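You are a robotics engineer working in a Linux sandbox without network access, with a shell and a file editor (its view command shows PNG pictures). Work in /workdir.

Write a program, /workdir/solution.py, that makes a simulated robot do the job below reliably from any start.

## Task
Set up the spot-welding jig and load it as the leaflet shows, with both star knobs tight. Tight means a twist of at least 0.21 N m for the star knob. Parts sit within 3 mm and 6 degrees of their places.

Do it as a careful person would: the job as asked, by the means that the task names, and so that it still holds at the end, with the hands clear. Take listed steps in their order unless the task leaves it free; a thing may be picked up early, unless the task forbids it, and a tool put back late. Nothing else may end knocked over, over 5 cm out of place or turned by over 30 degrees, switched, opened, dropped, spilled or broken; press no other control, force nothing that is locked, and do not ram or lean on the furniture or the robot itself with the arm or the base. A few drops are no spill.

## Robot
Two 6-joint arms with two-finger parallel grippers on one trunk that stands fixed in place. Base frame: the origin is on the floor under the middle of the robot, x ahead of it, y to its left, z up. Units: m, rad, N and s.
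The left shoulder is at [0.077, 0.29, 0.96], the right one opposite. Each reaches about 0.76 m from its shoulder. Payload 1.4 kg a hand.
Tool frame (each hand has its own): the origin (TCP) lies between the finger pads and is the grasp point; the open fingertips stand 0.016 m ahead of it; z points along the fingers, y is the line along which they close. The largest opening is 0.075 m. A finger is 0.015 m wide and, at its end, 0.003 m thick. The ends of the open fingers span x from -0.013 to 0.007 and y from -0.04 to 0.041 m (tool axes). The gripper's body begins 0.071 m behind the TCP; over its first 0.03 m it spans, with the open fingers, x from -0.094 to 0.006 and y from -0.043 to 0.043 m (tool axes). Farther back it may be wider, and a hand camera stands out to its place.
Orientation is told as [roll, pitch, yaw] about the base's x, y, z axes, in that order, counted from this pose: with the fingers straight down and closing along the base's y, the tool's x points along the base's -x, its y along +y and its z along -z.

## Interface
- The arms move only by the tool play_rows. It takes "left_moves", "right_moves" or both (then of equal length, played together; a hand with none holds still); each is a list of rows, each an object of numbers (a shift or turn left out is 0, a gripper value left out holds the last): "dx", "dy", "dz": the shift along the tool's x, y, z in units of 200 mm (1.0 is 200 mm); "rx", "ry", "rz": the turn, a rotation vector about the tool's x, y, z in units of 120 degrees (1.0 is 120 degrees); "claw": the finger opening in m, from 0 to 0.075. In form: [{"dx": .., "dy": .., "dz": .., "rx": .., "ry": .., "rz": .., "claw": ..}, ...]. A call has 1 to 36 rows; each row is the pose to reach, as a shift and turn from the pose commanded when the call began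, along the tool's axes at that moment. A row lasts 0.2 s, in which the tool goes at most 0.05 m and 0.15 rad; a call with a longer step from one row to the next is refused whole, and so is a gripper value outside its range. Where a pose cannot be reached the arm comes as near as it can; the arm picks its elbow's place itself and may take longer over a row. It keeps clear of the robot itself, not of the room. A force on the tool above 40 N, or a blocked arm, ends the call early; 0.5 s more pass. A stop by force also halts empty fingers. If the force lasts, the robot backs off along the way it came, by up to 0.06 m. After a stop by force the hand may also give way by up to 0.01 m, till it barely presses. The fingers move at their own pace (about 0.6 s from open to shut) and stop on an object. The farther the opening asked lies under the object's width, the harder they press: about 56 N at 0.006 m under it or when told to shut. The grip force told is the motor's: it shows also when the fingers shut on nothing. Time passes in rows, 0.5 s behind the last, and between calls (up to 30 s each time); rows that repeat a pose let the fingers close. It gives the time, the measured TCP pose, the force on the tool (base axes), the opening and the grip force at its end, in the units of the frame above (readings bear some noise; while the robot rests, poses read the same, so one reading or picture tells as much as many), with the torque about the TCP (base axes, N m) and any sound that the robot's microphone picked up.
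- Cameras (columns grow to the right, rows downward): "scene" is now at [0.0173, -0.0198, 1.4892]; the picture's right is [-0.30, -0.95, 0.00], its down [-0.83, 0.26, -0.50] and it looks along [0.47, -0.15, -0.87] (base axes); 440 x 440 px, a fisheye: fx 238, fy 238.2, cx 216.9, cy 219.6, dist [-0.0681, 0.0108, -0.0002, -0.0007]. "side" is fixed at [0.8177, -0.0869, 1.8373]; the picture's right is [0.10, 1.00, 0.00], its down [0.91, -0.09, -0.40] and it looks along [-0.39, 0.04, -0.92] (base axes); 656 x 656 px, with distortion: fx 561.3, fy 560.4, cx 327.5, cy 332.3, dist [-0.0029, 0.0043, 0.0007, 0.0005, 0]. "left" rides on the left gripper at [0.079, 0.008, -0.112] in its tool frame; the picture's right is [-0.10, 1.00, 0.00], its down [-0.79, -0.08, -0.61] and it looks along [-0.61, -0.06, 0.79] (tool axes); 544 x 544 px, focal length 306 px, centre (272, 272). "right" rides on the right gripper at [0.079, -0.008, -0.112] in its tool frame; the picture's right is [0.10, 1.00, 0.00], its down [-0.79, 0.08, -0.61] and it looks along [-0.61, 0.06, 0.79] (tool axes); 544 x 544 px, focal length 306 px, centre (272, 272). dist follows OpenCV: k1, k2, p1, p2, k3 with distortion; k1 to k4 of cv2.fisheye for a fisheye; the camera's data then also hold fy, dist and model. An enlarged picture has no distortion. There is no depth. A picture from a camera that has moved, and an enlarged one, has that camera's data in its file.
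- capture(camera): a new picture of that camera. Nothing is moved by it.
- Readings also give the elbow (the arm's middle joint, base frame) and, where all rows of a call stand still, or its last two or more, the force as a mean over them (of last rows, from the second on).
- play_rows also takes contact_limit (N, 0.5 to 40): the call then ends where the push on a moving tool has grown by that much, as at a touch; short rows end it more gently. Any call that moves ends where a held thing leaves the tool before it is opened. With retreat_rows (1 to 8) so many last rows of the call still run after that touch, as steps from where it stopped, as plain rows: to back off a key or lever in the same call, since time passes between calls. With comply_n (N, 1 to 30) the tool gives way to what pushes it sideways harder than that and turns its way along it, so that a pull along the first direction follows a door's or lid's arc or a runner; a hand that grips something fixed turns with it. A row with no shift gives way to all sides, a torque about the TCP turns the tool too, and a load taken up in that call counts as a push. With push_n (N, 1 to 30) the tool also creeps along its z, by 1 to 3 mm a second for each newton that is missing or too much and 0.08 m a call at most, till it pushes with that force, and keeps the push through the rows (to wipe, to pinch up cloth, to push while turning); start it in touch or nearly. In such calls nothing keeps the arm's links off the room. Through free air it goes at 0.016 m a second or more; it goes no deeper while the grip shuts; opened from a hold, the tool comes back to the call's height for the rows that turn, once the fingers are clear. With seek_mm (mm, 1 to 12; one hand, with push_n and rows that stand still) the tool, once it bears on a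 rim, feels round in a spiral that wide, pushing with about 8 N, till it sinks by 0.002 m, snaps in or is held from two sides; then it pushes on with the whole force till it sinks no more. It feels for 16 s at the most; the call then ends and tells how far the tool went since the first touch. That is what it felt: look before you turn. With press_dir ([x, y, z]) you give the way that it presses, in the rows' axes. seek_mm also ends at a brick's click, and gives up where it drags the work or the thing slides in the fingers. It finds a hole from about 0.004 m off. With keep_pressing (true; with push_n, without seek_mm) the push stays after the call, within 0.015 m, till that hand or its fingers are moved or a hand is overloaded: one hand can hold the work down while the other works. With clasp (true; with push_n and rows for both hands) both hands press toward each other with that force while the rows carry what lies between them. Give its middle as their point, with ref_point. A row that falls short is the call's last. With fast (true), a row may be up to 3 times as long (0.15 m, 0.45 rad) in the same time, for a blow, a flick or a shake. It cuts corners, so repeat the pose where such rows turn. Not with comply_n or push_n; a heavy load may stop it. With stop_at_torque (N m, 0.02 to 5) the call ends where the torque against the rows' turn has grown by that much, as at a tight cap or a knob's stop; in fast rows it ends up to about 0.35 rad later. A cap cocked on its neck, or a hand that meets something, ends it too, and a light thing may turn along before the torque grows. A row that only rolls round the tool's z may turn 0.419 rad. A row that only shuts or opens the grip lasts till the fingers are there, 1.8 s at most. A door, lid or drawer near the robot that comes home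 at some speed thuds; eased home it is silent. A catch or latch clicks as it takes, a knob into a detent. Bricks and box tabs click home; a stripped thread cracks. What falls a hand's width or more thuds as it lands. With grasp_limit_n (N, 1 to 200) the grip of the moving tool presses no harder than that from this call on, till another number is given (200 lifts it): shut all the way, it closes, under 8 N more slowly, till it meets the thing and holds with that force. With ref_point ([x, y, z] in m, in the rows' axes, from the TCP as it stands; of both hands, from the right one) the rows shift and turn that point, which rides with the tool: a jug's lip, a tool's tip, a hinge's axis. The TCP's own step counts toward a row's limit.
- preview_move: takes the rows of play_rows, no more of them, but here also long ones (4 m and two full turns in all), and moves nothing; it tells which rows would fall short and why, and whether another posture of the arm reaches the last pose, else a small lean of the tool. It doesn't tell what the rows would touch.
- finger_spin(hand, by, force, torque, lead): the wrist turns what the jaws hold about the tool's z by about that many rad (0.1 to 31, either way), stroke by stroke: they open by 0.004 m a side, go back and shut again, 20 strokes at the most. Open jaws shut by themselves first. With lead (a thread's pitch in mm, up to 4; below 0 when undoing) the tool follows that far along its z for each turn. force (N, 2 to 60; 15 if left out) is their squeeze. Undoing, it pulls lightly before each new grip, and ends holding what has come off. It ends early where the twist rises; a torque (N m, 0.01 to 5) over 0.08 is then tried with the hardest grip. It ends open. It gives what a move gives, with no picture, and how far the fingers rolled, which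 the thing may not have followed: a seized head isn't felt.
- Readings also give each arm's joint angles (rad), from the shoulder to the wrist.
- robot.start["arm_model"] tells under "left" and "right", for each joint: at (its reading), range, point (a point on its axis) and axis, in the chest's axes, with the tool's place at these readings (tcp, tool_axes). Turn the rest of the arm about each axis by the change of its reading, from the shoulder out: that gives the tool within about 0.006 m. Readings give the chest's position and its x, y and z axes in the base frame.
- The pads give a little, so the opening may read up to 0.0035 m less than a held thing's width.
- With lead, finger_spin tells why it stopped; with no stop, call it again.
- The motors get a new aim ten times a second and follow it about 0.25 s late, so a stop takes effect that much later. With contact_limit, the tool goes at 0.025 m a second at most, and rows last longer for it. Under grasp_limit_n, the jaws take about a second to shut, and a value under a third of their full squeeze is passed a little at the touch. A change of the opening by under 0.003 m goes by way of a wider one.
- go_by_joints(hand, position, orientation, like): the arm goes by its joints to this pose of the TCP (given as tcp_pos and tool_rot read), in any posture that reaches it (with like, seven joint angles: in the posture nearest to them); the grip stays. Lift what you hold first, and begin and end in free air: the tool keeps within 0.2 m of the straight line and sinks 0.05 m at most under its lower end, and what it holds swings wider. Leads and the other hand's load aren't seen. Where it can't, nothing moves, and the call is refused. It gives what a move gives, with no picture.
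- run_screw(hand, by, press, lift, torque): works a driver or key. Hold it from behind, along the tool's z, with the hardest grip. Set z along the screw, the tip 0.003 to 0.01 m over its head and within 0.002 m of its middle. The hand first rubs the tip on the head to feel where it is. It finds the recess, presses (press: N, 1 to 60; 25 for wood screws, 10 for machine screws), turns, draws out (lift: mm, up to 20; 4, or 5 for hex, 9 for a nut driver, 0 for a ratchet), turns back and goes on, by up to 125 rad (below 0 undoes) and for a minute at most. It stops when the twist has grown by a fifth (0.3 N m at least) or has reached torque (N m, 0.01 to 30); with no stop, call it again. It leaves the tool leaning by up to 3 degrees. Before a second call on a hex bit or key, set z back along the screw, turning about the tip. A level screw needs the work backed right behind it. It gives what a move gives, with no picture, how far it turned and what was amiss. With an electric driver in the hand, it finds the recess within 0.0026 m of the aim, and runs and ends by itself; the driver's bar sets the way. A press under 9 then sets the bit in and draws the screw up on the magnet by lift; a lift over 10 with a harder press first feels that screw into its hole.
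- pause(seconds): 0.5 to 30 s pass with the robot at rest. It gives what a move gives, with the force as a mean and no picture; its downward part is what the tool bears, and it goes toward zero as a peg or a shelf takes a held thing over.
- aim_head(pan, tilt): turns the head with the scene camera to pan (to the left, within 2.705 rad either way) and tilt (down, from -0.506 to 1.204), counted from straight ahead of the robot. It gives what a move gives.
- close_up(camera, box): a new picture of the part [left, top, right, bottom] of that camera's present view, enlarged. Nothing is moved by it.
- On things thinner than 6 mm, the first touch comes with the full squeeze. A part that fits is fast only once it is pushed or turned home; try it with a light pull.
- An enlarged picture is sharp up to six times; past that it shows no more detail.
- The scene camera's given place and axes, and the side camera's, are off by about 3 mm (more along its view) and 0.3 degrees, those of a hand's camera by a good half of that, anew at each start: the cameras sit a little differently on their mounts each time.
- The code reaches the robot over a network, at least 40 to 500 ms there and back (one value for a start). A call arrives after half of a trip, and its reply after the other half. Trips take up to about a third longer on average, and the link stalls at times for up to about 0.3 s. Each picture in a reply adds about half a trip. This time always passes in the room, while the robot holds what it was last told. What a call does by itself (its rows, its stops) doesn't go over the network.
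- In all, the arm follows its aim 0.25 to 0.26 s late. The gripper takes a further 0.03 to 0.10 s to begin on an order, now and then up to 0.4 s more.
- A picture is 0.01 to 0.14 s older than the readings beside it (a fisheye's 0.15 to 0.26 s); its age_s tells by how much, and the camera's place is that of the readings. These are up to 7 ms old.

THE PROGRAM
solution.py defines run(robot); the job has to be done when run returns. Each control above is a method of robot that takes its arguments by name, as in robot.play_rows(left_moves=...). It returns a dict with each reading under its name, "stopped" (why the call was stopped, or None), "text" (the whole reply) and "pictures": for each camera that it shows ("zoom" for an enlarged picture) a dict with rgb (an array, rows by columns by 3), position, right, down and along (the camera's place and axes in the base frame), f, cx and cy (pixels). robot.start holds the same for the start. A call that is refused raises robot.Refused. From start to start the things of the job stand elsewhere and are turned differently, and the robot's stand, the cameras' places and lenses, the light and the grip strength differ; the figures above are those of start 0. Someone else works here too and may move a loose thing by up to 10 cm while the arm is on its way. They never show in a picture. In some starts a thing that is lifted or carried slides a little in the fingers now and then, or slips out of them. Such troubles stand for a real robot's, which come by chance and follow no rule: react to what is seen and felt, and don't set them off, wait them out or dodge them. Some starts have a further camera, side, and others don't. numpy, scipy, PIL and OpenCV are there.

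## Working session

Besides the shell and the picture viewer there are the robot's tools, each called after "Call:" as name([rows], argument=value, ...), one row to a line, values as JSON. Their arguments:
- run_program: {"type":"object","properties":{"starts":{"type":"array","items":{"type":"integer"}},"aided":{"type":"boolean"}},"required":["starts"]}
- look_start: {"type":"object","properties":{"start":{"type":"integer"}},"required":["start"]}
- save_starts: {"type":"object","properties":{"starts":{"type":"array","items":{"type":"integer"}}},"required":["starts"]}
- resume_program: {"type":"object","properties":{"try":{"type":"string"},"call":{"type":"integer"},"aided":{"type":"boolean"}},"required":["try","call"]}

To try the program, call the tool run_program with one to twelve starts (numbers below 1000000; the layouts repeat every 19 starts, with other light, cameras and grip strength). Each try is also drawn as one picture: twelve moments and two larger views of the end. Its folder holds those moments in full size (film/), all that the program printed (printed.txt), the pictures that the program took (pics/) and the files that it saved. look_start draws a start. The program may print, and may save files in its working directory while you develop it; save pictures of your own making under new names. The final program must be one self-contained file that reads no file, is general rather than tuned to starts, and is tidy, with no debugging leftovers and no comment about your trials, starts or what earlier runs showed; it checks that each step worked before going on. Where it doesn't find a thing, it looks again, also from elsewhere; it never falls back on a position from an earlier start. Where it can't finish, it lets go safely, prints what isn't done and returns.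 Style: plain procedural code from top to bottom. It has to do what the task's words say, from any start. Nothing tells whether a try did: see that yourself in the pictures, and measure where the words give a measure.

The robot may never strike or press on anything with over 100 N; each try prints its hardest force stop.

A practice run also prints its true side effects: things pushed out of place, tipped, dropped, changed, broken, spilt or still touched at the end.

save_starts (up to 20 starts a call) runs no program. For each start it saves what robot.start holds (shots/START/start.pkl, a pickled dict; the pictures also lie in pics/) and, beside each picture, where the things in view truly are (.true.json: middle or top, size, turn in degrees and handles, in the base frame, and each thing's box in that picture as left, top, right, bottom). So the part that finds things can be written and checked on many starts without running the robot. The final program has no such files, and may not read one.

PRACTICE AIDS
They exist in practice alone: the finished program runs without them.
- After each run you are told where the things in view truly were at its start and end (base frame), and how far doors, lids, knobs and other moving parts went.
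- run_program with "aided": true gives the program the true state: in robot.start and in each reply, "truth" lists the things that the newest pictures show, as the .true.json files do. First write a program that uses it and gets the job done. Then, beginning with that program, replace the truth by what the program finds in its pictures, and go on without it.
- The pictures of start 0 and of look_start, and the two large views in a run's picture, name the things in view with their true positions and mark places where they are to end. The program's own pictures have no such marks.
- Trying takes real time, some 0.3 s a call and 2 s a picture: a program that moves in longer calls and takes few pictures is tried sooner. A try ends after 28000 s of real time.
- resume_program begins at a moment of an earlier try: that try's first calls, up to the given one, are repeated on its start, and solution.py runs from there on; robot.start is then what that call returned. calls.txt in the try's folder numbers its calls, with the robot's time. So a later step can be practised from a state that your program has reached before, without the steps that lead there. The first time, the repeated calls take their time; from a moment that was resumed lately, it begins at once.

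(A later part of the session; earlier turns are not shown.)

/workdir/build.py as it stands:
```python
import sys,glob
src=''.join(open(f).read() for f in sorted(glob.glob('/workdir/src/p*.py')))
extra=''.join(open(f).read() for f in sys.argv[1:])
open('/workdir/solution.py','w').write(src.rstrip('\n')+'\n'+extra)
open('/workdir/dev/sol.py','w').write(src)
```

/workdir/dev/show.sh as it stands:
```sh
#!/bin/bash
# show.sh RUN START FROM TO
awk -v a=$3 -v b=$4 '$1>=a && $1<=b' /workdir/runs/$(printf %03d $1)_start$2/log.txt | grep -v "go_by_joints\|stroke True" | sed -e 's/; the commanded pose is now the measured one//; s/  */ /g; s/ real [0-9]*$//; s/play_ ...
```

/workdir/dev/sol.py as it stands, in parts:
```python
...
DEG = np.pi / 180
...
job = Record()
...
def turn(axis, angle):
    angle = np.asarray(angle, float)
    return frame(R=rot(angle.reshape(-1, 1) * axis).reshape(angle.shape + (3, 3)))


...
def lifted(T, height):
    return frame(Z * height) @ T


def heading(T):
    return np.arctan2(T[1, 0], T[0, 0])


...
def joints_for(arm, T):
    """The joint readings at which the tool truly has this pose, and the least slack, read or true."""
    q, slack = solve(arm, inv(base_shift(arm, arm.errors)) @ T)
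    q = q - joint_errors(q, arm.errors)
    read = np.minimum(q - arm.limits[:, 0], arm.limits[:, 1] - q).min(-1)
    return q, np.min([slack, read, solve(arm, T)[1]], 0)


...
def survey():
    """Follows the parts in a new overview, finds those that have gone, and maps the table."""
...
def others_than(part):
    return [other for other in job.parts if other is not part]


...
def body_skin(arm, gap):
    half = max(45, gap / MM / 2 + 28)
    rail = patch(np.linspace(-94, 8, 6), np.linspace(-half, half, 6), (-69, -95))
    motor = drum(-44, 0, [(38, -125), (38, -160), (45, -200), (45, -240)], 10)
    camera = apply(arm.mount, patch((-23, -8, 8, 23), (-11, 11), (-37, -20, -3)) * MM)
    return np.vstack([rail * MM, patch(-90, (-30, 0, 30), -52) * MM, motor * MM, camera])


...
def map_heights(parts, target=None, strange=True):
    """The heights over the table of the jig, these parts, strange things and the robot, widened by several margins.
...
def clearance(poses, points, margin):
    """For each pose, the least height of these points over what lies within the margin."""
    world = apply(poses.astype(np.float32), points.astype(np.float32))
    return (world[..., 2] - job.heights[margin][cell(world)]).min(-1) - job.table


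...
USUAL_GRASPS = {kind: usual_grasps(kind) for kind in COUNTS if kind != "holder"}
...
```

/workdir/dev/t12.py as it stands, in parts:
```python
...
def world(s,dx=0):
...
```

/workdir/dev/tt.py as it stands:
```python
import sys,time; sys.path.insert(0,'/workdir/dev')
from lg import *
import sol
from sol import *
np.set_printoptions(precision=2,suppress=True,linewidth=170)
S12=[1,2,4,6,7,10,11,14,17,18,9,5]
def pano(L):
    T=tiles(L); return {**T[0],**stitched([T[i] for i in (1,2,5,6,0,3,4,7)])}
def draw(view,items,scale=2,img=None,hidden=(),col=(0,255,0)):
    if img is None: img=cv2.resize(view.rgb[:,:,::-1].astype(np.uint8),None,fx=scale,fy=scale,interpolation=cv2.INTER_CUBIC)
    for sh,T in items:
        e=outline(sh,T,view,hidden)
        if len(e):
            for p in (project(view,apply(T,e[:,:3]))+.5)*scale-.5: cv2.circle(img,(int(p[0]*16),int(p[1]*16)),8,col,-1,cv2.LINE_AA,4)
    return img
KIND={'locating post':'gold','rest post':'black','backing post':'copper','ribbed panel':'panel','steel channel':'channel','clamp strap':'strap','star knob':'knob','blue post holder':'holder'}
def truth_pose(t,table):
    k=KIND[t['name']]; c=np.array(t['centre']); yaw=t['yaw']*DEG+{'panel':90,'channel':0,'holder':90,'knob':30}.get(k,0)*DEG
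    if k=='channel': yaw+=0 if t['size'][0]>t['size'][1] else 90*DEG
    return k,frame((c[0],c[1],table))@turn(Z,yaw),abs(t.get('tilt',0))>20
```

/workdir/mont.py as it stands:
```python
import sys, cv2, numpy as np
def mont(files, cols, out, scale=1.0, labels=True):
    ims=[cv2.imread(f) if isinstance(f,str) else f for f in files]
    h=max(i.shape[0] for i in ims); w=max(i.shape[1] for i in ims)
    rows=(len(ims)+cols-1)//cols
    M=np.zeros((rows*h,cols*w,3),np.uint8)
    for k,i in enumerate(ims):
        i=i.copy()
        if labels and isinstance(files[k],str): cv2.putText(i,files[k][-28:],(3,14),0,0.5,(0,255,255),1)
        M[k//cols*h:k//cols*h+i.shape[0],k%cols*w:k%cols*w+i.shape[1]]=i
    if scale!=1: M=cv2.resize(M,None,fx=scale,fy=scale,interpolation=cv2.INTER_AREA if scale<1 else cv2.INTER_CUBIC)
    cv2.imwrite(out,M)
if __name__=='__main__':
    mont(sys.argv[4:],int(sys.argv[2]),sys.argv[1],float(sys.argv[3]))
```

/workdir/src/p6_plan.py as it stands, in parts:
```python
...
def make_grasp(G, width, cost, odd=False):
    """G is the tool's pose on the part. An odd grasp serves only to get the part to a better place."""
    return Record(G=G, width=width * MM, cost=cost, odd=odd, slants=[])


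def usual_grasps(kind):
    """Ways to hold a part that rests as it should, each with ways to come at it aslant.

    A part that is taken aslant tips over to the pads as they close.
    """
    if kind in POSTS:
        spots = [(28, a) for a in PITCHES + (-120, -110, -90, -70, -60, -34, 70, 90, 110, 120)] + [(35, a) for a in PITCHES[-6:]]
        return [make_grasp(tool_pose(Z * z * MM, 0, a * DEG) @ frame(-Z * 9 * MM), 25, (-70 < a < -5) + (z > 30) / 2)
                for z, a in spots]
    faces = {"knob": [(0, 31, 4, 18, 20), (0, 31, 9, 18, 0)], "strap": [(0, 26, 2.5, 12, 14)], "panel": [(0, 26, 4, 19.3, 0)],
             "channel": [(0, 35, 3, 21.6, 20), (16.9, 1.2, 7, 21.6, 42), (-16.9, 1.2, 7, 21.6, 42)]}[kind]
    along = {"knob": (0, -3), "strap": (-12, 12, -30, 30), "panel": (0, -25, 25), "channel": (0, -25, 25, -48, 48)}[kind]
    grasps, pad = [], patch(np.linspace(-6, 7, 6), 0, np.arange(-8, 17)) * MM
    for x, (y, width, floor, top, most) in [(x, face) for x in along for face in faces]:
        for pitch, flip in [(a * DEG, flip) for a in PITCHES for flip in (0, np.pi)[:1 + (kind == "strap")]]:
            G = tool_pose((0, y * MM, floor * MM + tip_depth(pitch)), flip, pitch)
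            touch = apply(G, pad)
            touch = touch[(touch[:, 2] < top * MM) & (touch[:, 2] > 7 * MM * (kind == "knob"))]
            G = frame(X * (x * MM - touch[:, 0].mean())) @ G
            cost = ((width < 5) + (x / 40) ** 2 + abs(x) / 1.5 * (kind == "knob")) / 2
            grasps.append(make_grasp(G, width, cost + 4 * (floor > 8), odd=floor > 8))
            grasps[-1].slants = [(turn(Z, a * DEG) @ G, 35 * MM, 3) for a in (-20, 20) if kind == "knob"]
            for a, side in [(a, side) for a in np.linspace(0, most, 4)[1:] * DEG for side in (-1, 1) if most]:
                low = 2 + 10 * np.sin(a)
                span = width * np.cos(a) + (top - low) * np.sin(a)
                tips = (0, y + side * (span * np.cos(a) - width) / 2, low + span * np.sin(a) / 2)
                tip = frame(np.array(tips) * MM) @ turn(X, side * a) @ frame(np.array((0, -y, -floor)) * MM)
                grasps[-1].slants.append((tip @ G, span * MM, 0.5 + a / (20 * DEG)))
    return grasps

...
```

```bash
cd /workdir; sleep 45; tail -4 v/a.txt; cat > dev/t27.py <<'EOF'
from t12 import *
import sol
world(17,float(sys.argv[1]))
for p in job.parts: print(p.kind,p.T[:3,3].round(3),round(heading(p.T)/DEG)) if p.kind=='knob' else 0
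knob=max([p for p in job.parts if p.kind=='knob'],key=lambda p:p.T[0,3])
job.parts=[p for p in job.parts if p.kind in('knob','holder')]
map_heights(others_than(knob),knob)
for arm in job.arms:
  for g in USUAL_GRASPS['knob']:
    p=round(np.arctan2(-g.G[2,0],-g.G[2,2])/DEG)
    if p<40: continue
    poses=knob.T@turn(Z,np.arange(-180,180,5)*DEG)@g.G
    sl=np.minimum(joints_for(arm,poses)[1],joints_for(arm,lifted(poses,.005))[1]); i=sl.argmax()
    body=clearance(poses,body_skin(arm,.044),10)
    if sl.max()>-.1: print(arm.name,'p',p,'odd',g.odd,'G',(g.G[:3,3]*1000).round(1),'best yaw',i*5-180,'slack %.3f'%sl[i],'ok yaws',[k*5-180 for k in np.flatnonzero(sl>.02)],'body %.1f'%(body[i]*1000))
EOF
cd dev; python3 t27.py 0
```

```text
4 16 hops 36 s bla(l p0 s0>p0* 10.2)
5 16 hops 37 s cop(l p0 s0>p0* 10.1)
6 16 hops 47 s cha(r p34 s13>p34* 8.5)
7 16 hops 41 s bla(l p0 s0>p0* 10.2) cha(r p44 s-20>p44 7.5)
knob [0.45 0.14 0.74] -32
knob [0.74 0.21 0.74] -130
left p 44 odd False G [-5.1  0.  21.1] best yaw 125 slack -0.064 ok yaws [] body 18.0
left p 47 odd False G [-5.2  0.  20.7] best yaw 125 slack -0.011 ok yaws [] body 10.4
left p 50 odd False G [-5.2  0.  20.4] best yaw 125 slack 0.039 ok yaws [np.int64(115), np.int64(120), np.int64(125), np.int64(130), np.int64(135)] body 2.2
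left p 53 odd False G [-4.9  0.  19.9] best yaw 125 slack 0.084 ok yaws [np.int64(100), np.int64(105), np.int64(110), np.int64(115), np.int64(120), np.int64(125), np.int64(130), np.int64(135), np.int64(140), np.int64(145)] body -6.7
left p 56 odd False G [-4.8  0.  19.4] best yaw 125 slack 0.127 ok yaws [np.int64(95), np.int64(100), np.int64(105), np.int64(110), np.int64(115), np.int64(120), np.int64(125), np.int64(130), np.int64(135), np.int64(140), np.int64(145), np.int64(150)] body -16.3
left p 60 odd False G [-4.5  0.  18.7] best yaw 125 slack 0.178 ok yaws [np.int64(90), np.int64(95), np.int64(100), np.int64(105), np.int64(110), np.int64(115), np.int64(120), np.int64(125), np.int64(130), np.int64(135), np.int64(140), np.int64(145), np.int64(150), np.int64(155)] body -29.1
left p 44 odd True G [-5.7  0.  26.1] best yaw 125 slack -0.062 ok yaws [] body 23.0
left p 47 odd True G [-6.   0.  25.7] best yaw 125 slack -0.007 ok yaws [] body 15.4
left p 50 odd True G [-6.4  0.  25.4] best yaw 125 slack 0.045 ok yaws [np.int64(110), np.int64(115), np.int64(120), np.int64(125), np.int64(130), np.int64(135)] body 7.2
left p 53 odd True G [-6.3  0.  24.9] best yaw 125 slack 0.092 ok yaws [np.int64(100), np.int64(105), np.int64(110), np.int64(115), np.int64(120), np.int64(125), np.int64(130), np.int64(135), np.int64(140), np.int64(145)] body -1.7
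left p 56 odd True G [-6.6  0.  24.4] best yaw 125 slack 0.137 ok yaws [np.int64(95), np.int64(100), np.int64(105), np.int64(110), np.int64(115), np.int64(120), np.int64(125), np.int64(130), np.int64(135), np.int64(140), np.int64(145), np.int64(150)] body -11.3
left p 60 odd True G [-6.5  0.  23.7] best yaw 125 slack 0.190 ok yaws [np.int64(90), np.int64(95), np.int64(100), np.int64(105), np.int64(110), np.int64(115), np.int64(120), np.int64(125), np.int64(130), np.int64(135), np.int64(140), np.int64(145), np.int64(150), np.int64(155)] body -24.1
left p 44 odd False G [-8.1  0.  21.1] best yaw 125 slack -0.049 ok yaws [] body 18.0
left p 47 odd False G [-8.2  0.  20.7] best yaw 125 slack 0.004 ok yaws [] body 10.4
left p 50 odd False G [-8.2  0.  20.4] best yaw 125 slack 0.054 ok yaws [np.int64(110), np.int64(115), np.int64(120), np.int64(125), np.int64(130), np.int64(135)] body 2.2
left p 53 odd False G [-7.9  0.  19.9] best yaw 125 slack 0.099 ok yaws [np.int64(100), np.int64(105), np.int64(110), np.int64(115), np.int64(120), np.int64(125), np.int64(130), np.int64(135), np.int64(140), np.int64(145)] body -6.7
left p 56 odd False G [-7.8  0.  19.4] best yaw 125 slack 0.142 ok yaws [np.int64(95), np.int64(100), np.int64(105), np.int64(110), np.int64(115), np.int64(120), np.int64(125), np.int64(130), np.int64(135), np.int64(140), np.int64(145), np.int64(150)] body -16.3
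left p 60 odd False G [-7.5  0.  18.7] best yaw 125 slack 0.193 ok yaws [np.int64(90), np.int64(95), np.int64(100), np.int64(105), np.int64(110), np.int64(115), np.int64(120), np.int64(125), np.int64(130), np.int64(135), np.int64(140), np.int64(145), np.int64(150), np.int64(155)] body -29.1
left p 44 odd True G [-8.7  0.  26.1] best yaw 125 slack -0.047 ok yaws [] body 23.0
left p 47 odd True G [-9.   0.  25.7] best yaw 125 slack 0.008 ok yaws [] body 15.4
left p 50 odd True G [-9.4  0.  25.4] best yaw 125 slack 0.060 ok yaws [np.int64(105), np.int64(110), np.int64(115), np.int64(120), np.int64(125), np.int64(130), np.int64(135), np.int64(140)] body 7.2
left p 53 odd True G [-9.3  0.  24.9] best yaw 125 slack 0.107 ok yaws [np.int64(100), np.int64(105), np.int64(110), np.int64(115), np.int64(120), np.int64(125), np.int64(130), np.int64(135), np.int64(140), np.int64(145)] body -1.7
left p 56 odd True G [-9.6  0.  24.4] best yaw 125 slack 0.152 ok yaws [np.int64(95), np.int64(100), np.int64(105), np.int64(110), np.int64(115), np.int64(120), np.int64(125), np.int64(130), np.int64(135), np.int64(140), np.int64(145), np.int64(150)] body -11.3
left p 60 odd True G [-9.5  0.  23.7] best yaw 125 slack 0.205 ok yaws [np.int64(90), np.int64(95), np.int64(100), np.int64(105), np.int64(110), np.int64(115), np.int64(120), np.int64(125), np.int64(130), np.int64(135), np.int64(140), np.int64(145), np.int64(150), np.int64(155)] body -24.1
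```

```bash
cd /workdir; python3 - <<'EOF'
def sub(path, old, new, count=1):
    s=open(path).read()
    assert s.count(old)==count, (path, old, s.count(old))
    open(path,'w').write(s.replace(old,new))
p='src/p6_plan.py'
sub(p,'''    faces = {"knob": [(0, 31, 4, 18, 20), (0, 31, 9, 18, 0)], "strap": [(0, 26, 2.5, 12, 14)], "panel": [(0, 26, 4, 19.3, 0)],
''','''    faces = {"knob": [(0, 31, 4, 18, 20), (0, 31, 7, 18, 0), (0, 31, 10, 18, 0)],
             "strap": [(0, 26, 2.5, 12, 14)], "panel": [(0, 26, 4, 19.3, 0)],
''')
sub(p,'''            cost = ((width < 5) + (x / 40) ** 2 + abs(x) / 1.5 * (kind == "knob")) / 2
            grasps.append(make_grasp(G, width, cost + 4 * (floor > 8), odd=floor > 8))
''','''            cost = (abs(x) / 2 + floor - 4) if kind == "knob" else ((width < 5) + (x / 40) ** 2) / 2
            grasps.append(make_grasp(G, width, cost, odd=kind == "knob" and floor > 4))
''')
EOF
python3 build.py dev/debug.py; cd dev; OMP_NUM_THREADS=1 timeout 560 python3 t12.py 0 17 16; cd ..; cp -r src old/src_019
```

```text
17 16 hops 45 s gol(l p53 s0>p53 9.7) kno(l p50 s0>p50*O 19.0)
16 16 hops 43 s kno(l p40 s0>p40* 7.4)
```

Call:
run_program(starts=[38,55,49,52,42,53,54,48], aided=true)

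```text
start 38: the program ran to its end; ended at 1541 s after 603 calls; force stops 0; side effects: none; picture: runs/019_start38/film.png
truly, at the start (base frame, m): locating post middle [0.542, 0.33, 0.768], turned 71.0 degrees; locating post middle [0.581, 0.031, 0.768], turned -114.0 degrees; locating post middle [0.649, 0.195, 0.768], turned 27.0 degrees; locating post middle [0.566, 0.112, 0.768], turned 5.0 degrees; rest post middle [0.33, -0.12, 0.761], turned -6.0 degrees; rest post middle [0.585, 0.269, 0.761], turned -2.0 degrees; backing post middle [0.654, 0.095, 0.761], turned -2.0 degrees; backing post middle [0.462, 0.296, 0.761], turned -140.0 degrees; ribbed panel middle [0.354, -0.441, 0.75], turned 106.0 degrees; steel channel middle [0.553, -0.334, 0.751], turned -60.0 degrees; clamp strap middle [0.593, -0.202, 0.746], turned -109.0 degrees; steel channel middle [0.488, -0.5, 0.751], turned -173.0 degrees; clamp strap middle [0.318, -0.246, 0.746], turned 58.0 degrees; star knob middle [0.273, 0.124, 0.749], turned 157.0 degrees; star knob middle [0.277, 0.236, 0.749], turned -179.0 degrees; blue post holder middle [0.44, 0.175, 0.749], turned -90.0 degrees
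truly, at the end (base frame, m): locating post middle [0.41, -0.05, 0.772], turned 26.0 degrees; locating post middle [0.51, -0.15, 0.772], turned -145.0 degrees; locating post middle [0.51, -0.05, 0.772], turned -3.0 degrees; locating post middle [0.41, -0.15, 0.772], turned 15.0 degrees; rest post middle [0.46, -0.2, 0.765], turned -51.0 degrees; rest post middle [0.46, 0.0, 0.765], turned -47.0 degrees; backing post middle [0.46, -0.15, 0.765], turned -32.0 degrees; backing post middle [0.46, -0.05, 0.765], turned -142.0 degrees; ribbed panel middle [0.46, -0.1, 0.796], turned 90.0 degrees; steel channel middle [0.46, -0.049, 0.798], turned -90.0 degrees; clamp strap middle [0.461, 0.033, 0.794], turned 93.0 degrees; steel channel middle [0.46, -0.149, 0.798], turned -90.0 degrees; clamp strap middle [0.46, -0.233, 0.794], turned -90.0 degrees; star knob middle [0.46, -0.236, 0.808], turned -19.0 degrees; star knob middle [0.46, 0.036, 0.808], turned -64.0 degrees
The jig is set up and loaded, and both knobs are tight.

start 55: the program ran to its end; ended at 2329 s after 913 calls; force stops 0; side effects: none; picture: runs/019_start55/film.png
truly, at the start (base frame, m): locating post middle [0.384, 0.238, 0.768], turned 80.0 degrees; locating post middle [0.589, 0.194, 0.768], turned 9.0 degrees; locating post middle [0.701, 0.096, 0.768], turned -109.0 degrees; locating post middle [0.569, 0.478, 0.768], turned -55.0 degrees; rest post middle [0.684, -0.097, 0.761], turned -48.0 degrees; rest post middle [0.459, 0.077, 0.761], turned 121.0 degrees; backing post middle [0.482, 0.195, 0.761], turned 82.0 degrees; backing post middle [0.429, 0.37, 0.761], turned 42.0 degrees; ribbed panel middle [0.542, -0.423, 0.75], turned 89.0 degrees; steel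 channel middle [0.408, -0.012, 0.751], turned -66.0 degrees; clamp strap middle [0.377, 0.128, 0.746], turned -84.0 degrees; steel channel middle [0.718, -0.244, 0.751], turned 93.0 degrees; clamp strap middle [0.475, -0.255, 0.746], turned -154.0 degrees; star knob middle [0.448, 0.139, 0.749], turned -62.0 degrees; star knob middle [0.744, 0.214, 0.749], turned -160.0 degrees; blue post holder middle [0.54, 0.275, 0.749], turned -90.0 degrees
truly, at the end (base frame, m): locating post middle [0.51, 0.05, 0.772], turned 113.0 degrees; locating post middle [0.61, 0.05, 0.772], turned -66.0 degrees; locating post middle [0.61, -0.05, 0.772], turned -79.0 degrees; locating post middle [0.51, -0.05, 0.772], turned -101.0 degrees; rest post middle [0.56, -0.1, 0.765], turned -18.0 degrees; rest post middle [0.56, 0.1, 0.765], turned 91.0 degrees; backing post middle [0.56, -0.05, 0.765], turned 22.0 degrees; ribbed panel middle [0.56, 0.0, 0.796], turned 90.0 degrees; steel channel middle [0.56, -0.05, 0.798], turned -90.0 degrees; clamp strap middle [0.561, 0.133, 0.794], turned 93.0 degrees; steel channel middle [0.56, 0.05, 0.798], turned 90.0 degrees; clamp strap middle [0.559, -0.133, 0.794], turned -87.0 degrees; star knob middle [0.56, 0.136, 0.808], turned -4.0 degrees; star knob middle [0.56, -0.136, 0.808], turned 73.0 degrees
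The jig is set up and loaded, and both knobs are tight.

start 49: the program ran to its end; ended at 912 s after 356 calls; force stops 0; side effects: none; picture: runs/019_start49/film.png
truly, at the start (base frame, m): locating post middle [0.603, 0.173, 0.768], turned 74.0 degrees; locating post middle [0.579, 0.393, 0.768], turned -1.0 degrees; locating post middle [0.395, 0.46, 0.768], turned -51.0 degrees; locating post middle [0.573, 0.106, 0.768], turned 79.0 degrees; rest post middle [0.269, 0.277, 0.761], turned 48.0 degrees; rest post middle [0.328, 0.158, 0.752], turned -3.0 degrees; backing post middle [0.433, 0.347, 0.761], turned 39.0 degrees; backing post middle [0.304, 0.352, 0.761], turned -69.0 degrees; ribbed panel middle [0.362, -0.342, 0.75], turned -104.0 degrees; steel channel middle [0.695, -0.384, 0.751], turned 170.0 degrees; clamp strap middle [0.323, 0.085, 0.746], turned -93.0 degrees; steel channel middle [0.497, -0.288, 0.751], turned -173.0 degrees; clamp strap middle [0.306, -0.065, 0.746], turned -50.0 degrees; star knob middle [0.618, 0.325, 0.749], turned -157.0 degrees; star knob middle [0.488, 0.416, 0.749], turned 97.0 degrees; blue post holder middle [0.412, 0.253, 0.749], turned -93.0 degrees
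truly, at the end (base frame, m): locating post middle [0.51, -0.05, 0.772], turned 88.0 degrees; locating post middle [0.41, -0.05, 0.772], turned -91.0 degrees; locating post middle [0.41, 0.05, 0.772], turned -96.0 degrees; locating post middle [0.51, 0.05, 0.772], turned 49.0 degrees; rest post middle [0.46, 0.1, 0.765], turned -26.0 degrees; rest post middle [0.46, -0.1, 0.765], turned 56.0 degrees; backing post middle [0.46, -0.05, 0.765], turned 39.0 degrees; backing post middle [0.46, 0.05, 0.765], turned -54.0 degrees; ribbed panel middle [0.46, 0.0, 0.796], turned -90.0 degrees; steel channel middle [0.46, 0.05, 0.799], turned -90.0 degrees; clamp strap middle [0.315, -0.158, 0.746], turned -49.0 degrees; steel channel middle [0.46, -0.05, 0.799], turned 90.0 degrees; clamp strap middle [0.306, -0.065, 0.746], turned -50.0 degrees; star knob middle [0.618, 0.325, 0.749], turned -157.0 degrees; star knob middle [0.488, 0.416, 0.749], turned 97.0 degrees
Not done: channel, strap, knob

start 52: the program ran to its end; ended at 1696 s after 665 calls; force stops 1, the hardest at 40 N; side effects: none; picture: runs/019_start52/film.png
truly, at the start (base frame, m): locating post middle [0.414, -0.197, 0.768], turned -123.0 degrees; locating post middle [0.6, 0.271, 0.768], turned 82.0 degrees; locating post middle [0.644, 0.274, 0.768], turned 102.0 degrees; locating post middle [0.487, 0.332, 0.768], turned 13.0 degrees; rest post middle [0.641, -0.08, 0.761], turned -72.0 degrees; rest post middle [0.495, 0.041, 0.761], turned -175.0 degrees; backing post middle [0.551, 0.245, 0.761], turned 53.0 degrees; backing post middle [0.64, 0.214, 0.761], turned -169.0 degrees; ribbed panel middle [0.414, -0.529, 0.75], turned -61.0 degrees; steel channel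 middle [0.648, -0.259, 0.751], turned -17.0 degrees; clamp strap middle [0.358, -0.017, 0.746], turned -30.0 degrees; steel channel middle [0.694, -0.522, 0.751], turned 65.0 degrees; clamp strap middle [0.355, -0.271, 0.746], turned 175.0 degrees; star knob middle [0.332, 0.109, 0.749], turned -45.0 degrees; star knob middle [0.494, 0.239, 0.749], turned 173.0 degrees; blue post holder middle [0.49, 0.125, 0.749], turned -90.0 degrees
truly, at the end (base frame, m): locating post middle [0.46, -0.2, 0.772], turned -139.0 degrees; locating post middle [0.56, -0.1, 0.772], turned -9.0 degrees; locating post middle [0.56, -0.2, 0.772], turned -112.0 degrees; locating post middle [0.46, -0.1, 0.772], turned -33.0 degrees; rest post middle [0.51, -0.25, 0.765], turned 17.0 degrees; rest post middle [0.51, -0.05, 0.765], turned 170.0 degrees; backing post middle [0.51, -0.1, 0.765], turned 68.0 degrees; backing post middle [0.51, -0.2, 0.765], turned -61.0 degrees; ribbed panel middle [0.51, -0.15, 0.796], turned -90.0 degrees; steel channel middle [0.509, -0.2, 0.798], turned -90.0 degrees; clamp strap middle [0.51, -0.017, 0.794], turned 91.0 degrees; steel channel middle [0.51, -0.099, 0.799], turned 90.0 degrees; clamp strap middle [0.51, -0.283, 0.794], turned -90.0 degrees; star knob middle [0.51, -0.286, 0.808], turned -36.0 degrees; star knob middle [0.645, -0.024, 0.749], turned 38.0 degrees
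Not done: knob

start 42: the program ran to its end; ended at 1543 s after 570 calls; force stops 0; side effects: none; picture: runs/019_start42/film.png
truly, at the start (base frame, m): locating post middle [0.299, 0.335, 0.768], turned 75.0 degrees; locating post middle [0.606, 0.052, 0.768], turned -24.0 degrees; locating post middle [0.314, 0.236, 0.768], turned 143.0 degrees; locating post middle [0.605, 0.144, 0.768], turned -179.0 degrees; rest post middle [0.432, 0.25, 0.752], turned -5.0 degrees; rest post middle [0.435, 0.415, 0.761], turned -166.0 degrees; backing post middle [0.28, 0.538, 0.761], turned -93.0 degrees; backing post middle [0.589, 0.458, 0.761], turned 180.0 degrees; ribbed panel middle [0.362, -0.333, 0.75], turned -97.0 degrees; steel channel middle [0.569, -0.218, 0.751], turned 51.0 degrees; clamp strap middle [0.312, 0.137, 0.746], turned -32.0 degrees; steel channel middle [0.522, -0.368, 0.751], turned 35.0 degrees; clamp strap middle [0.322, -0.15, 0.746], turned 57.0 degrees; star knob middle [0.49, 0.442, 0.749], turned -136.0 degrees; star knob middle [0.418, 0.512, 0.749], turned -18.0 degrees; blue post holder middle [0.44, 0.325, 0.749], turned -90.0 degrees
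truly, at the end (base frame, m): locating post middle [0.41, 0.0, 0.772], turned 135.0 degrees; locating post middle [0.51, 0.0, 0.772], turned -10.0 degrees; locating post middle [0.41, 0.1, 0.772], turned 23.0 degrees; locating post middle [0.51, 0.1, 0.772], turned 151.0 degrees; rest post middle [0.46, -0.05, 0.765], turned -25.0 degrees; backing post middle [0.46, 0.1, 0.765], turned 27.0 degrees; backing post middle [0.46, 0.0, 0.765], turned 150.0 degrees; ribbed panel middle [0.46, 0.05, 0.796], turned -90.0 degrees; steel channel middle [0.46, 0.1, 0.798], turned 90.0 degrees; clamp strap middle [0.46, 0.183, 0.794], turned 90.0 degrees; steel channel middle [0.46, 0.0, 0.798], turned 90.0 degrees; clamp strap middle [0.46, -0.083, 0.794], turned -90.0 degrees; star knob middle [0.46, -0.086, 0.808], turned -141.0 degrees; star knob middle [0.46, 0.186, 0.808], turned 68.0 degrees
The jig is set up and loaded, and both knobs are tight.

start 53: the program ran to its end; ended at 1710 s after 669 calls; force stops 0; side effects: none; picture: runs/019_start53/film.png
truly, at the start (base frame, m): locating post middle [0.584, -0.188, 0.768], turned 13.0 degrees; locating post middle [0.303, -0.327, 0.768], turned -124.0 degrees; locating post middle [0.461, 0.182, 0.768], turned 106.0 degrees; locating post middle [0.637, 0.214, 0.768], turned 54.0 degrees; rest post middle [0.582, 0.226, 0.761], turned -7.0 degrees; rest post middle [0.462, 0.237, 0.761], turned -175.0 degrees; backing post middle [0.298, -0.14, 0.761], turned -39.0 degrees; backing post middle [0.594, 0.046, 0.761], turned -111.0 degrees; ribbed panel middle [0.352, -0.559, 0.75], turned -87.0 degrees; steel channel middle [0.553, -0.427, 0.751], turned -85.0 degrees; clamp strap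 middle [0.314, -0.061, 0.746], turned 14.0 degrees; steel channel middle [0.526, -0.551, 0.751], turned 73.0 degrees; clamp strap middle [0.292, -0.391, 0.746], turned -171.0 degrees; star knob middle [0.339, 0.203, 0.749], turned 97.0 degrees; star knob middle [0.606, 0.161, 0.749], turned -7.0 degrees; blue post holder middle [0.44, 0.075, 0.749], turned -90.0 degrees
truly, at the end (base frame, m): locating post middle [0.41, -0.15, 0.772], turned -2.0 degrees; locating post middle [0.41, -0.25, 0.772], turned 176.0 degrees; locating post middle [0.51, -0.25, 0.772], turned 75.0 degrees; locating post middle [0.51, -0.15, 0.772], turned 54.0 degrees; rest post middle [0.46, -0.1, 0.765], turned -83.0 degrees; rest post middle [0.46, -0.3, 0.765], turned -124.0 degrees; backing post middle [0.46, -0.25, 0.765], turned -10.0 degrees; backing post middle [0.46, -0.15, 0.765], turned -91.0 degrees; ribbed panel middle [0.46, -0.2, 0.796], turned -90.0 degrees; steel channel middle [0.46, -0.25, 0.798], turned -90.0 degrees; clamp strap middle [0.459, -0.333, 0.794], turned -90.0 degrees; steel channel middle [0.461, -0.15, 0.798], turned 90.0 degrees; clamp strap middle [0.46, -0.067, 0.794], turned 90.0 degrees; star knob middle [0.46, -0.064, 0.808], turned 101.0 degrees; star knob middle [0.46, -0.336, 0.808], turned -92.0 degrees
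The jig is set up and loaded, and both knobs are tight.

start 54: the program ran to its end; ended at 473 s after 217 calls; force stops 0; side effects: none; picture: runs/019_start54/film.png
truly, at the start (base frame, m): locating post middle [0.636, 0.219, 0.768], turned 38.0 degrees; locating post middle [0.581, 0.146, 0.768], turned 162.0 degrees; locating post middle [0.598, -0.174, 0.768], turned -144.0 degrees; locating post middle [0.327, -0.111, 0.768], turned -59.0 degrees; rest post middle [0.586, -0.125, 0.761], turned -67.0 degrees; rest post middle [0.438, 0.271, 0.761], turned 91.0 degrees; backing post middle [0.596, 0.313, 0.761], turned 12.0 degrees; backing post middle [0.287, 0.246, 0.761], turned -142.0 degrees; ribbed panel middle [0.382, -0.43, 0.75], turned -90.0 degrees; steel channel middle [0.308, -0.22, 0.751], turned -8.0 degrees; clamp strap middle [0.285, -0.008, 0.746], turned 92.0 degrees; steel channel middle [0.551, -0.41, 0.751], turned 66.0 degrees; clamp strap middle [0.283, 0.103, 0.746], turned 113.0 degrees; star knob middle [0.358, 0.311, 0.749], turned 144.0 degrees; star knob middle [0.611, 0.035, 0.749], turned 28.0 degrees; blue post holder middle [0.44, 0.175, 0.749], turned -90.0 degrees
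truly, at the end (base frame, m): locating post middle [0.51, -0.05, 0.772], turned 37.0 degrees; locating post middle [0.41, -0.05, 0.772], turned 117.0 degrees; locating post middle [0.51, -0.15, 0.772], turned -130.0 degrees; locating post middle [0.41, -0.15, 0.772], turned 134.0 degrees; rest post middle [0.586, -0.125, 0.761], turned -67.0 degrees; rest post middle [0.438, 0.271, 0.761], turned 91.0 degrees; backing post middle [0.46, -0.05, 0.765], turned -78.0 degrees; backing post middle [0.432, 0.176, 0.779], turned -81.0 degrees; ribbed panel middle [0.382, -0.43, 0.75], turned -90.0 degrees; steel channel middle [0.308, -0.22, 0.751], turned -8.0 degrees; clamp strap middle [0.285, -0.008, 0.746], turned 92.0 degrees; steel channel middle [0.551, -0.41, 0.751], turned 66.0 degrees; clamp strap middle [0.283, 0.103, 0.746], turned 113.0 degrees; star knob middle [0.358, 0.311, 0.749], turned 144.0 degrees; star knob middle [0.611, 0.035, 0.749], turned 28.0 degrees
Not done: copper, black, panel, channel, strap, knob

start 48: the program ran to its end; ended at 1639 s after 618 calls; force stops 0; side effects: none; picture: runs/019_start48/film.png
truly, at the start (base frame, m): locating post middle [0.295, 0.226, 0.768], turned -17.0 degrees; locating post middle [0.279, 0.354, 0.768], turned 164.0 degrees; locating post middle [0.294, 0.302, 0.768], turned 76.0 degrees; locating post middle [0.596, 0.264, 0.753], turned 82.0 degrees; rest post middle [0.602, 0.552, 0.761], turned 60.0 degrees; rest post middle [0.58, 0.361, 0.761], turned -61.0 degrees; backing post middle [0.594, 0.422, 0.761], turned 107.0 degrees; backing post middle [0.421, 0.59, 0.761], turned -13.0 degrees; ribbed panel middle [0.347, -0.158, 0.75], turned -80.0 degrees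; steel channel middle [0.528, -0.049, 0.751], turned 135.0 degrees; clamp strap middle [0.284, 0.444, 0.746], turned 104.0 degrees; steel channel middle [0.597, -0.196, 0.751], turned 43.0 degrees; clamp strap middle [0.322, 0.09, 0.746], turned -97.0 degrees; star knob middle [0.487, 0.659, 0.749], turned 162.0 degrees; star knob middle [0.357, 0.601, 0.749], turned 59.0 degrees; blue post holder middle [0.44, 0.475, 0.749], turned -90.0 degrees
truly, at the end (base frame, m): locating post middle [0.41, 0.25, 0.772], turned -63.0 degrees; locating post middle [0.51, 0.25, 0.772], turned -151.0 degrees; locating post middle [0.41, 0.15, 0.772], turned 136.0 degrees; locating post middle [0.51, 0.15, 0.772], turned 146.0 degrees; rest post middle [0.46, 0.1, 0.765], turned 9.0 degrees; rest post middle [0.46, 0.3, 0.765], turned -106.0 degrees; backing post middle [0.46, 0.15, 0.765], turned 43.0 degrees; backing post middle [0.46, 0.25, 0.765], turned -43.0 degrees; ribbed panel middle [0.46, 0.2, 0.796], turned -90.0 degrees; steel channel middle [0.46, 0.25, 0.798], turned 90.0 degrees; clamp strap middle [0.461, 0.067, 0.794], turned -90.0 degrees; steel channel middle [0.459, 0.15, 0.798], turned 90.0 degrees; clamp strap middle [0.46, 0.333, 0.794], turned 90.0 degrees; star knob middle [0.46, 0.064, 0.808], turned 54.0 degrees; star knob middle [0.46, 0.336, 0.808], turned 25.0 degrees; blue post holder middle [0.44, 0.475, 0.749], turned -90.0 degrees
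The jig is set up and loaded, and both knobs are tight.
```

```bash
cd /workdir; for s in 54 49; do echo == $s; grep -E "HOP|STOP|TEXT|None|False|END|Error|NOTE|survey lack \['|audit" runs/019_start$s/log.txt | grep -v "stroke\|go_by" | sed -e 's/; the commanded pose is now the measured one//; s/  */ /g; s/left/L/g; s/right/R/g; s/ s0//g; s/ real [0-9]*$//; s/play_rows stopped //' | cut -c1-150 | tail -32; done
```

```text
== 54
 44 123 HOP gold R [ 0.33 -0.11 0.78] yaw105 p0 -> R [ 0.41 -0.15 0.78] yaw105 p0 seat cost 0.4 w 25
 66 177 HOP gold L [0.58 0.14 0.78] yaw0 p27 -> L [ 0.41 -0.05 0.78] yaw-45 p27 seat cost 1.8 w 25
 90 235 HOP gold R [ 0.59 -0.17 0.78] yaw0 p27 -> R [ 0.51 -0.15 0.78] yaw15 p27 seat cost 2.2 w 25
 114 288 HOP gold L [0.64 0.22 0.78] yaw-45 p34 -> L [ 0.51 -0.05 0.78] yaw-30 p34 seat cost 3.1 w 25
 141 353 HOP copper L [0.29 0.25 0.78] yaw-90 p20 -> L [ 0.46 -0.05 0.78] yaw-45 p20 seat cost 1.5 w 25
 149 377 STOP in row 12 (L hand): the held thing L the tool
 152 383 RESULT False 
 159 393 survey lack ['copper'] 
 163 393 survey lack ['copper'] 
 167 393 survey lack ['copper'] 
 171 393 survey lack ['copper'] 
 175 393 survey lack ['copper'] 
 175 393 HOP copper L [0.6 0.31 0.78] yaw45 p27 -> L [ 0.46 -0.05 0.78] yaw-45 p27 seat cost 2.1 w 25
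 201 463 survey lack ['copper'] 
 201 463 NOTE idle copper
 205 463 survey lack ['copper'] 
 205 463 NOTE idle copper
 209 463 survey lack ['copper'] 
 209 463 NOTE idle copper
 213 463 survey lack ['copper'] 
 213 463 NOTE idle copper
 217 463 survey lack ['copper'] 
 217 463 END
== 49
 42 121 HOP gold L [0.39 0.46 0.78] yaw105 p0 -> L [0.41 0.05 0.78] yaw60 p0 seat cost 0.5 w 25
 64 175 HOP gold L [0.58 0.39 0.77] yaw45 p27 -> L [ 0.41 -0.05 0.78] yaw-45 p27 seat cost 1.9 w 25
 87 234 HOP gold L [0.57 0.1 0.77] yaw0 p27 -> L [0.51 0.05 0.78] yaw-30 p27 seat cost 2.2 w 25
 112 296 HOP gold L [0.6 0.17 0.77] yaw-30 p40 -> L [ 0.5 -0.05 0.78] yaw-15 p40 seat cost 3.3 w 25
 136 358 HOP copper L [0.3 0.35 0.78] yaw60 p0 -> L [0.46 0.05 0.78] yaw75 p0 seat cost 0.6 w 25
 158 411 HOP copper L [0.43 0.35 0.77] yaw-45 p27 -> L [ 0.46 -0.05 0.78] yaw-45 p27 seat cost 1.8 w 25
 180 467 HOP black L [0.27 0.28 0.78] yaw-45 p0 -> L [0.46 0.1 0.78] yaw75 p0 seat cost 0.6 w 25
 204 528 HOP black L [0.33 0.14 0.76] yaw-92 p-30 -> L [ 0.45 -0.1 0.78] yaw0 p60 seat cost 10.2 w 25
 211 552 NOTE set aside
 223 579 RESULT False 
 232 611 NOTE identify black [715. 321.] (array([0.33, 0.15, 0.75]), 'up', array([-0., 1., -0.])) share 0.95 n 266
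 236 611 HOP black L [0.33 0.14 0.76] yaw-93 p-37 -> L [ 0.45 -0.1 0.78] yaw-45 p53 seat cost 7.5 w 25
 258 671 HOP panel R [ 0.36 -0.34 0.76] yaw-14 p20 -> R [ 0.46 -0. 0.81] yaw0 p20 seat cost 2.8 w 26
 282 730 HOP channel R [ 0.5 -0.29 0.76] yaw96 p10 s7 -> R [ 0.46 -0.05 0.81] yaw0 p10 seat cost 1.9 w 35
 305 796 HOP channel R [ 0.67 -0.4 0.76] yaw-100 p27 s28 -> R [0.48 0.03 0.81] yaw0 p27 seat cost 6.7 w 1
 325 855 RESULT False 
 336 891 NOTE identify channel [807. 201.] (array([0.46, 0.02, 0.8 ]), 'up', array([-0. , 1. , -0.09])) share 0.91 n 204
 340 891 NOTE idle channel
 344 891 NOTE idle channel
 348 891 NOTE idle channel
 352 891 NOTE idle channel
 356 891 END
```

```bash
cd /workdir; dev/show.sh 19 54 141 160; echo; dev/show.sh 19 49 305 340; ls runs/019_start54/dbg | grep "^015"; ls runs/019_start49/dbg | grep "^03[123]"; python3 - <<'EOF'
import cv2,glob
a=cv2.imread(glob.glob('/workdir/runs/019_start54/dbg/0159*survey.jpg')[0]); print(a.shape)
b=cv2.imread(sorted(glob.glob('/workdir/runs/019_start54/dbg/0141*survey.jpg'))[0])
cv2.imwrite('/workdir/v/a.png',cv2.resize(cv2.vconcat([b[100:440,450:1100],a[100:440,450:1100]]),None,fx=1.4,fy=1.4,interpolation=cv2.INTER_CUBIC))
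EOF
```

```text
141 survey lack [] 
141 HOP copper left [0.29 0.25 0.78] yaw-90 p20 s0 -> left [ 0.46 -0.05 0.78] yaw-45 p20 s0 seat cost 1.5 w 25
144 look copper [-0.2 -1.3 -0.6 0.1 -0.1 -0. ] share 0.93 n 134 slack 0.58
146 fingers 0 -> 23.6 55.1
147 rise True sag [0. 0. 0. 0. 0. 0.]
148 inhand [-0.3 0.2 -0.3 -0.6 -0.1 0.2] share 0.90 n 92
149 STOP in row 12 (left hand): the held thing left the tool
151 fingers 38 -> 38.1 0.1
152 RESULT False 
159 survey lack ['copper'] 

305 survey lack [] str?1.39
305 HOP channel right [ 0.67 -0.4 0.76] yaw-100 p27 s28 -> right [0.48 0.03 0.81] yaw0 p27 s0 seat cost 6.7 w 1
308 look channel [ 1.4 -5.9 0. -0.4 -0.1 -0.1] share 0.94 n 145 slack 0.11
309 settle [-0.8 -0.5 1. -0.1 -0.3 -0.1] sag [ 0. 6. -11. 7. 1. -0.]
310 look channel [-0.1 0.8 -1.2 -0.1 -0. 0. ] share 0.99 n 129 slack 0.12
312 settle [ 1.5 0. 2.8 0.1 -0.5 0. ] sag [ 0. 9. -13. 11. -0. 0.]
313 fingers 0 -> 0.6 56.2
314 rise True sag [ 0. 9. -13. 11. -0. 0.]
315 inhand [ 2.7 0.6 0.1 -0.2 -2.1 0.4] share 0.97 n 147
317 settle [ 0.1 -0.4 -0.9 -0.2 0.1 -0.2] sag [ 0. 6. -9. 7. 1. 2.]
318 inhand [ 0. -0. -0.1 -0.3 -0.2 0.3] share 0.96 n 145
318 jig right [-0.1 0.6 -0.4 -0. -0. -0. ] share 0.99 n 99
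320 settle [ 0.6 -0. -1.3 0. -0.1 -0. ] sag [ 1. 1. -5. 7. 2. 1.]
321 home [ 0.2 0.4 -0. 0. -0.3 -0. ] F [-0.2, -0.1, 1.1]
323 fingers 14 -> 15.0 0.1
325 look channel [11.5 1.5 -7.5 -0. -0. 0.4] share 1.00 n 78 slack 0.10
325 RESULT False 
331 survey lack [] cha?0.90 str?1.39
336 NOTE identify channel [807. 201.] (array([0.46, 0.02, 0.8 ]), 'up', array([-0. , 1. , -0.09])) share 0.91 n 204
340 survey lack [] str?1.39
340 NOTE idle channel
0159_039_survey.jpg
0310_081_look.jpg
0315_082_hand.jpg
0318_083_hand.jpg
0318_084_jig.jpg
0325_085_look.jpg
0331_086_survey.jpg
0336_087_ident.jpg
(440, 1700, 3)
```

View /workdir/v/a.png

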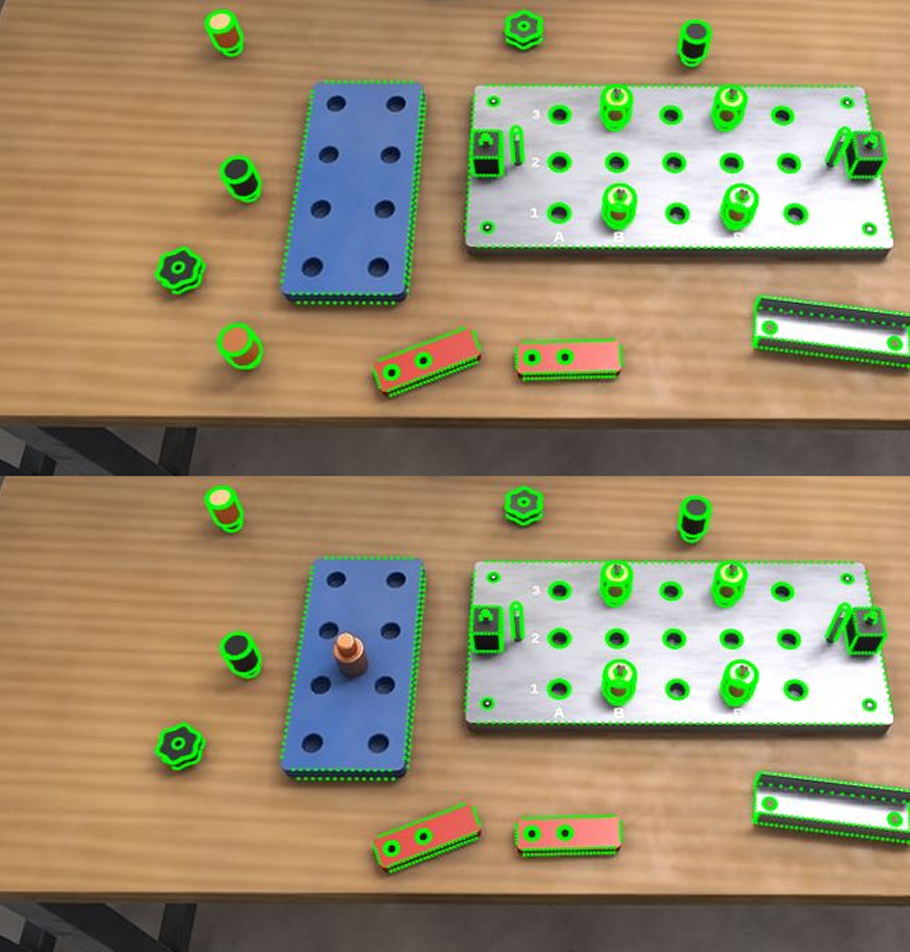

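```bash
cd /workdir; D=runs/019_start49/dbg; python3 mont.py v/a.png 2 0.62 $D/0325_085_look.jpg $D/0336_087_ident.jpg
```

```text
(no output)
```

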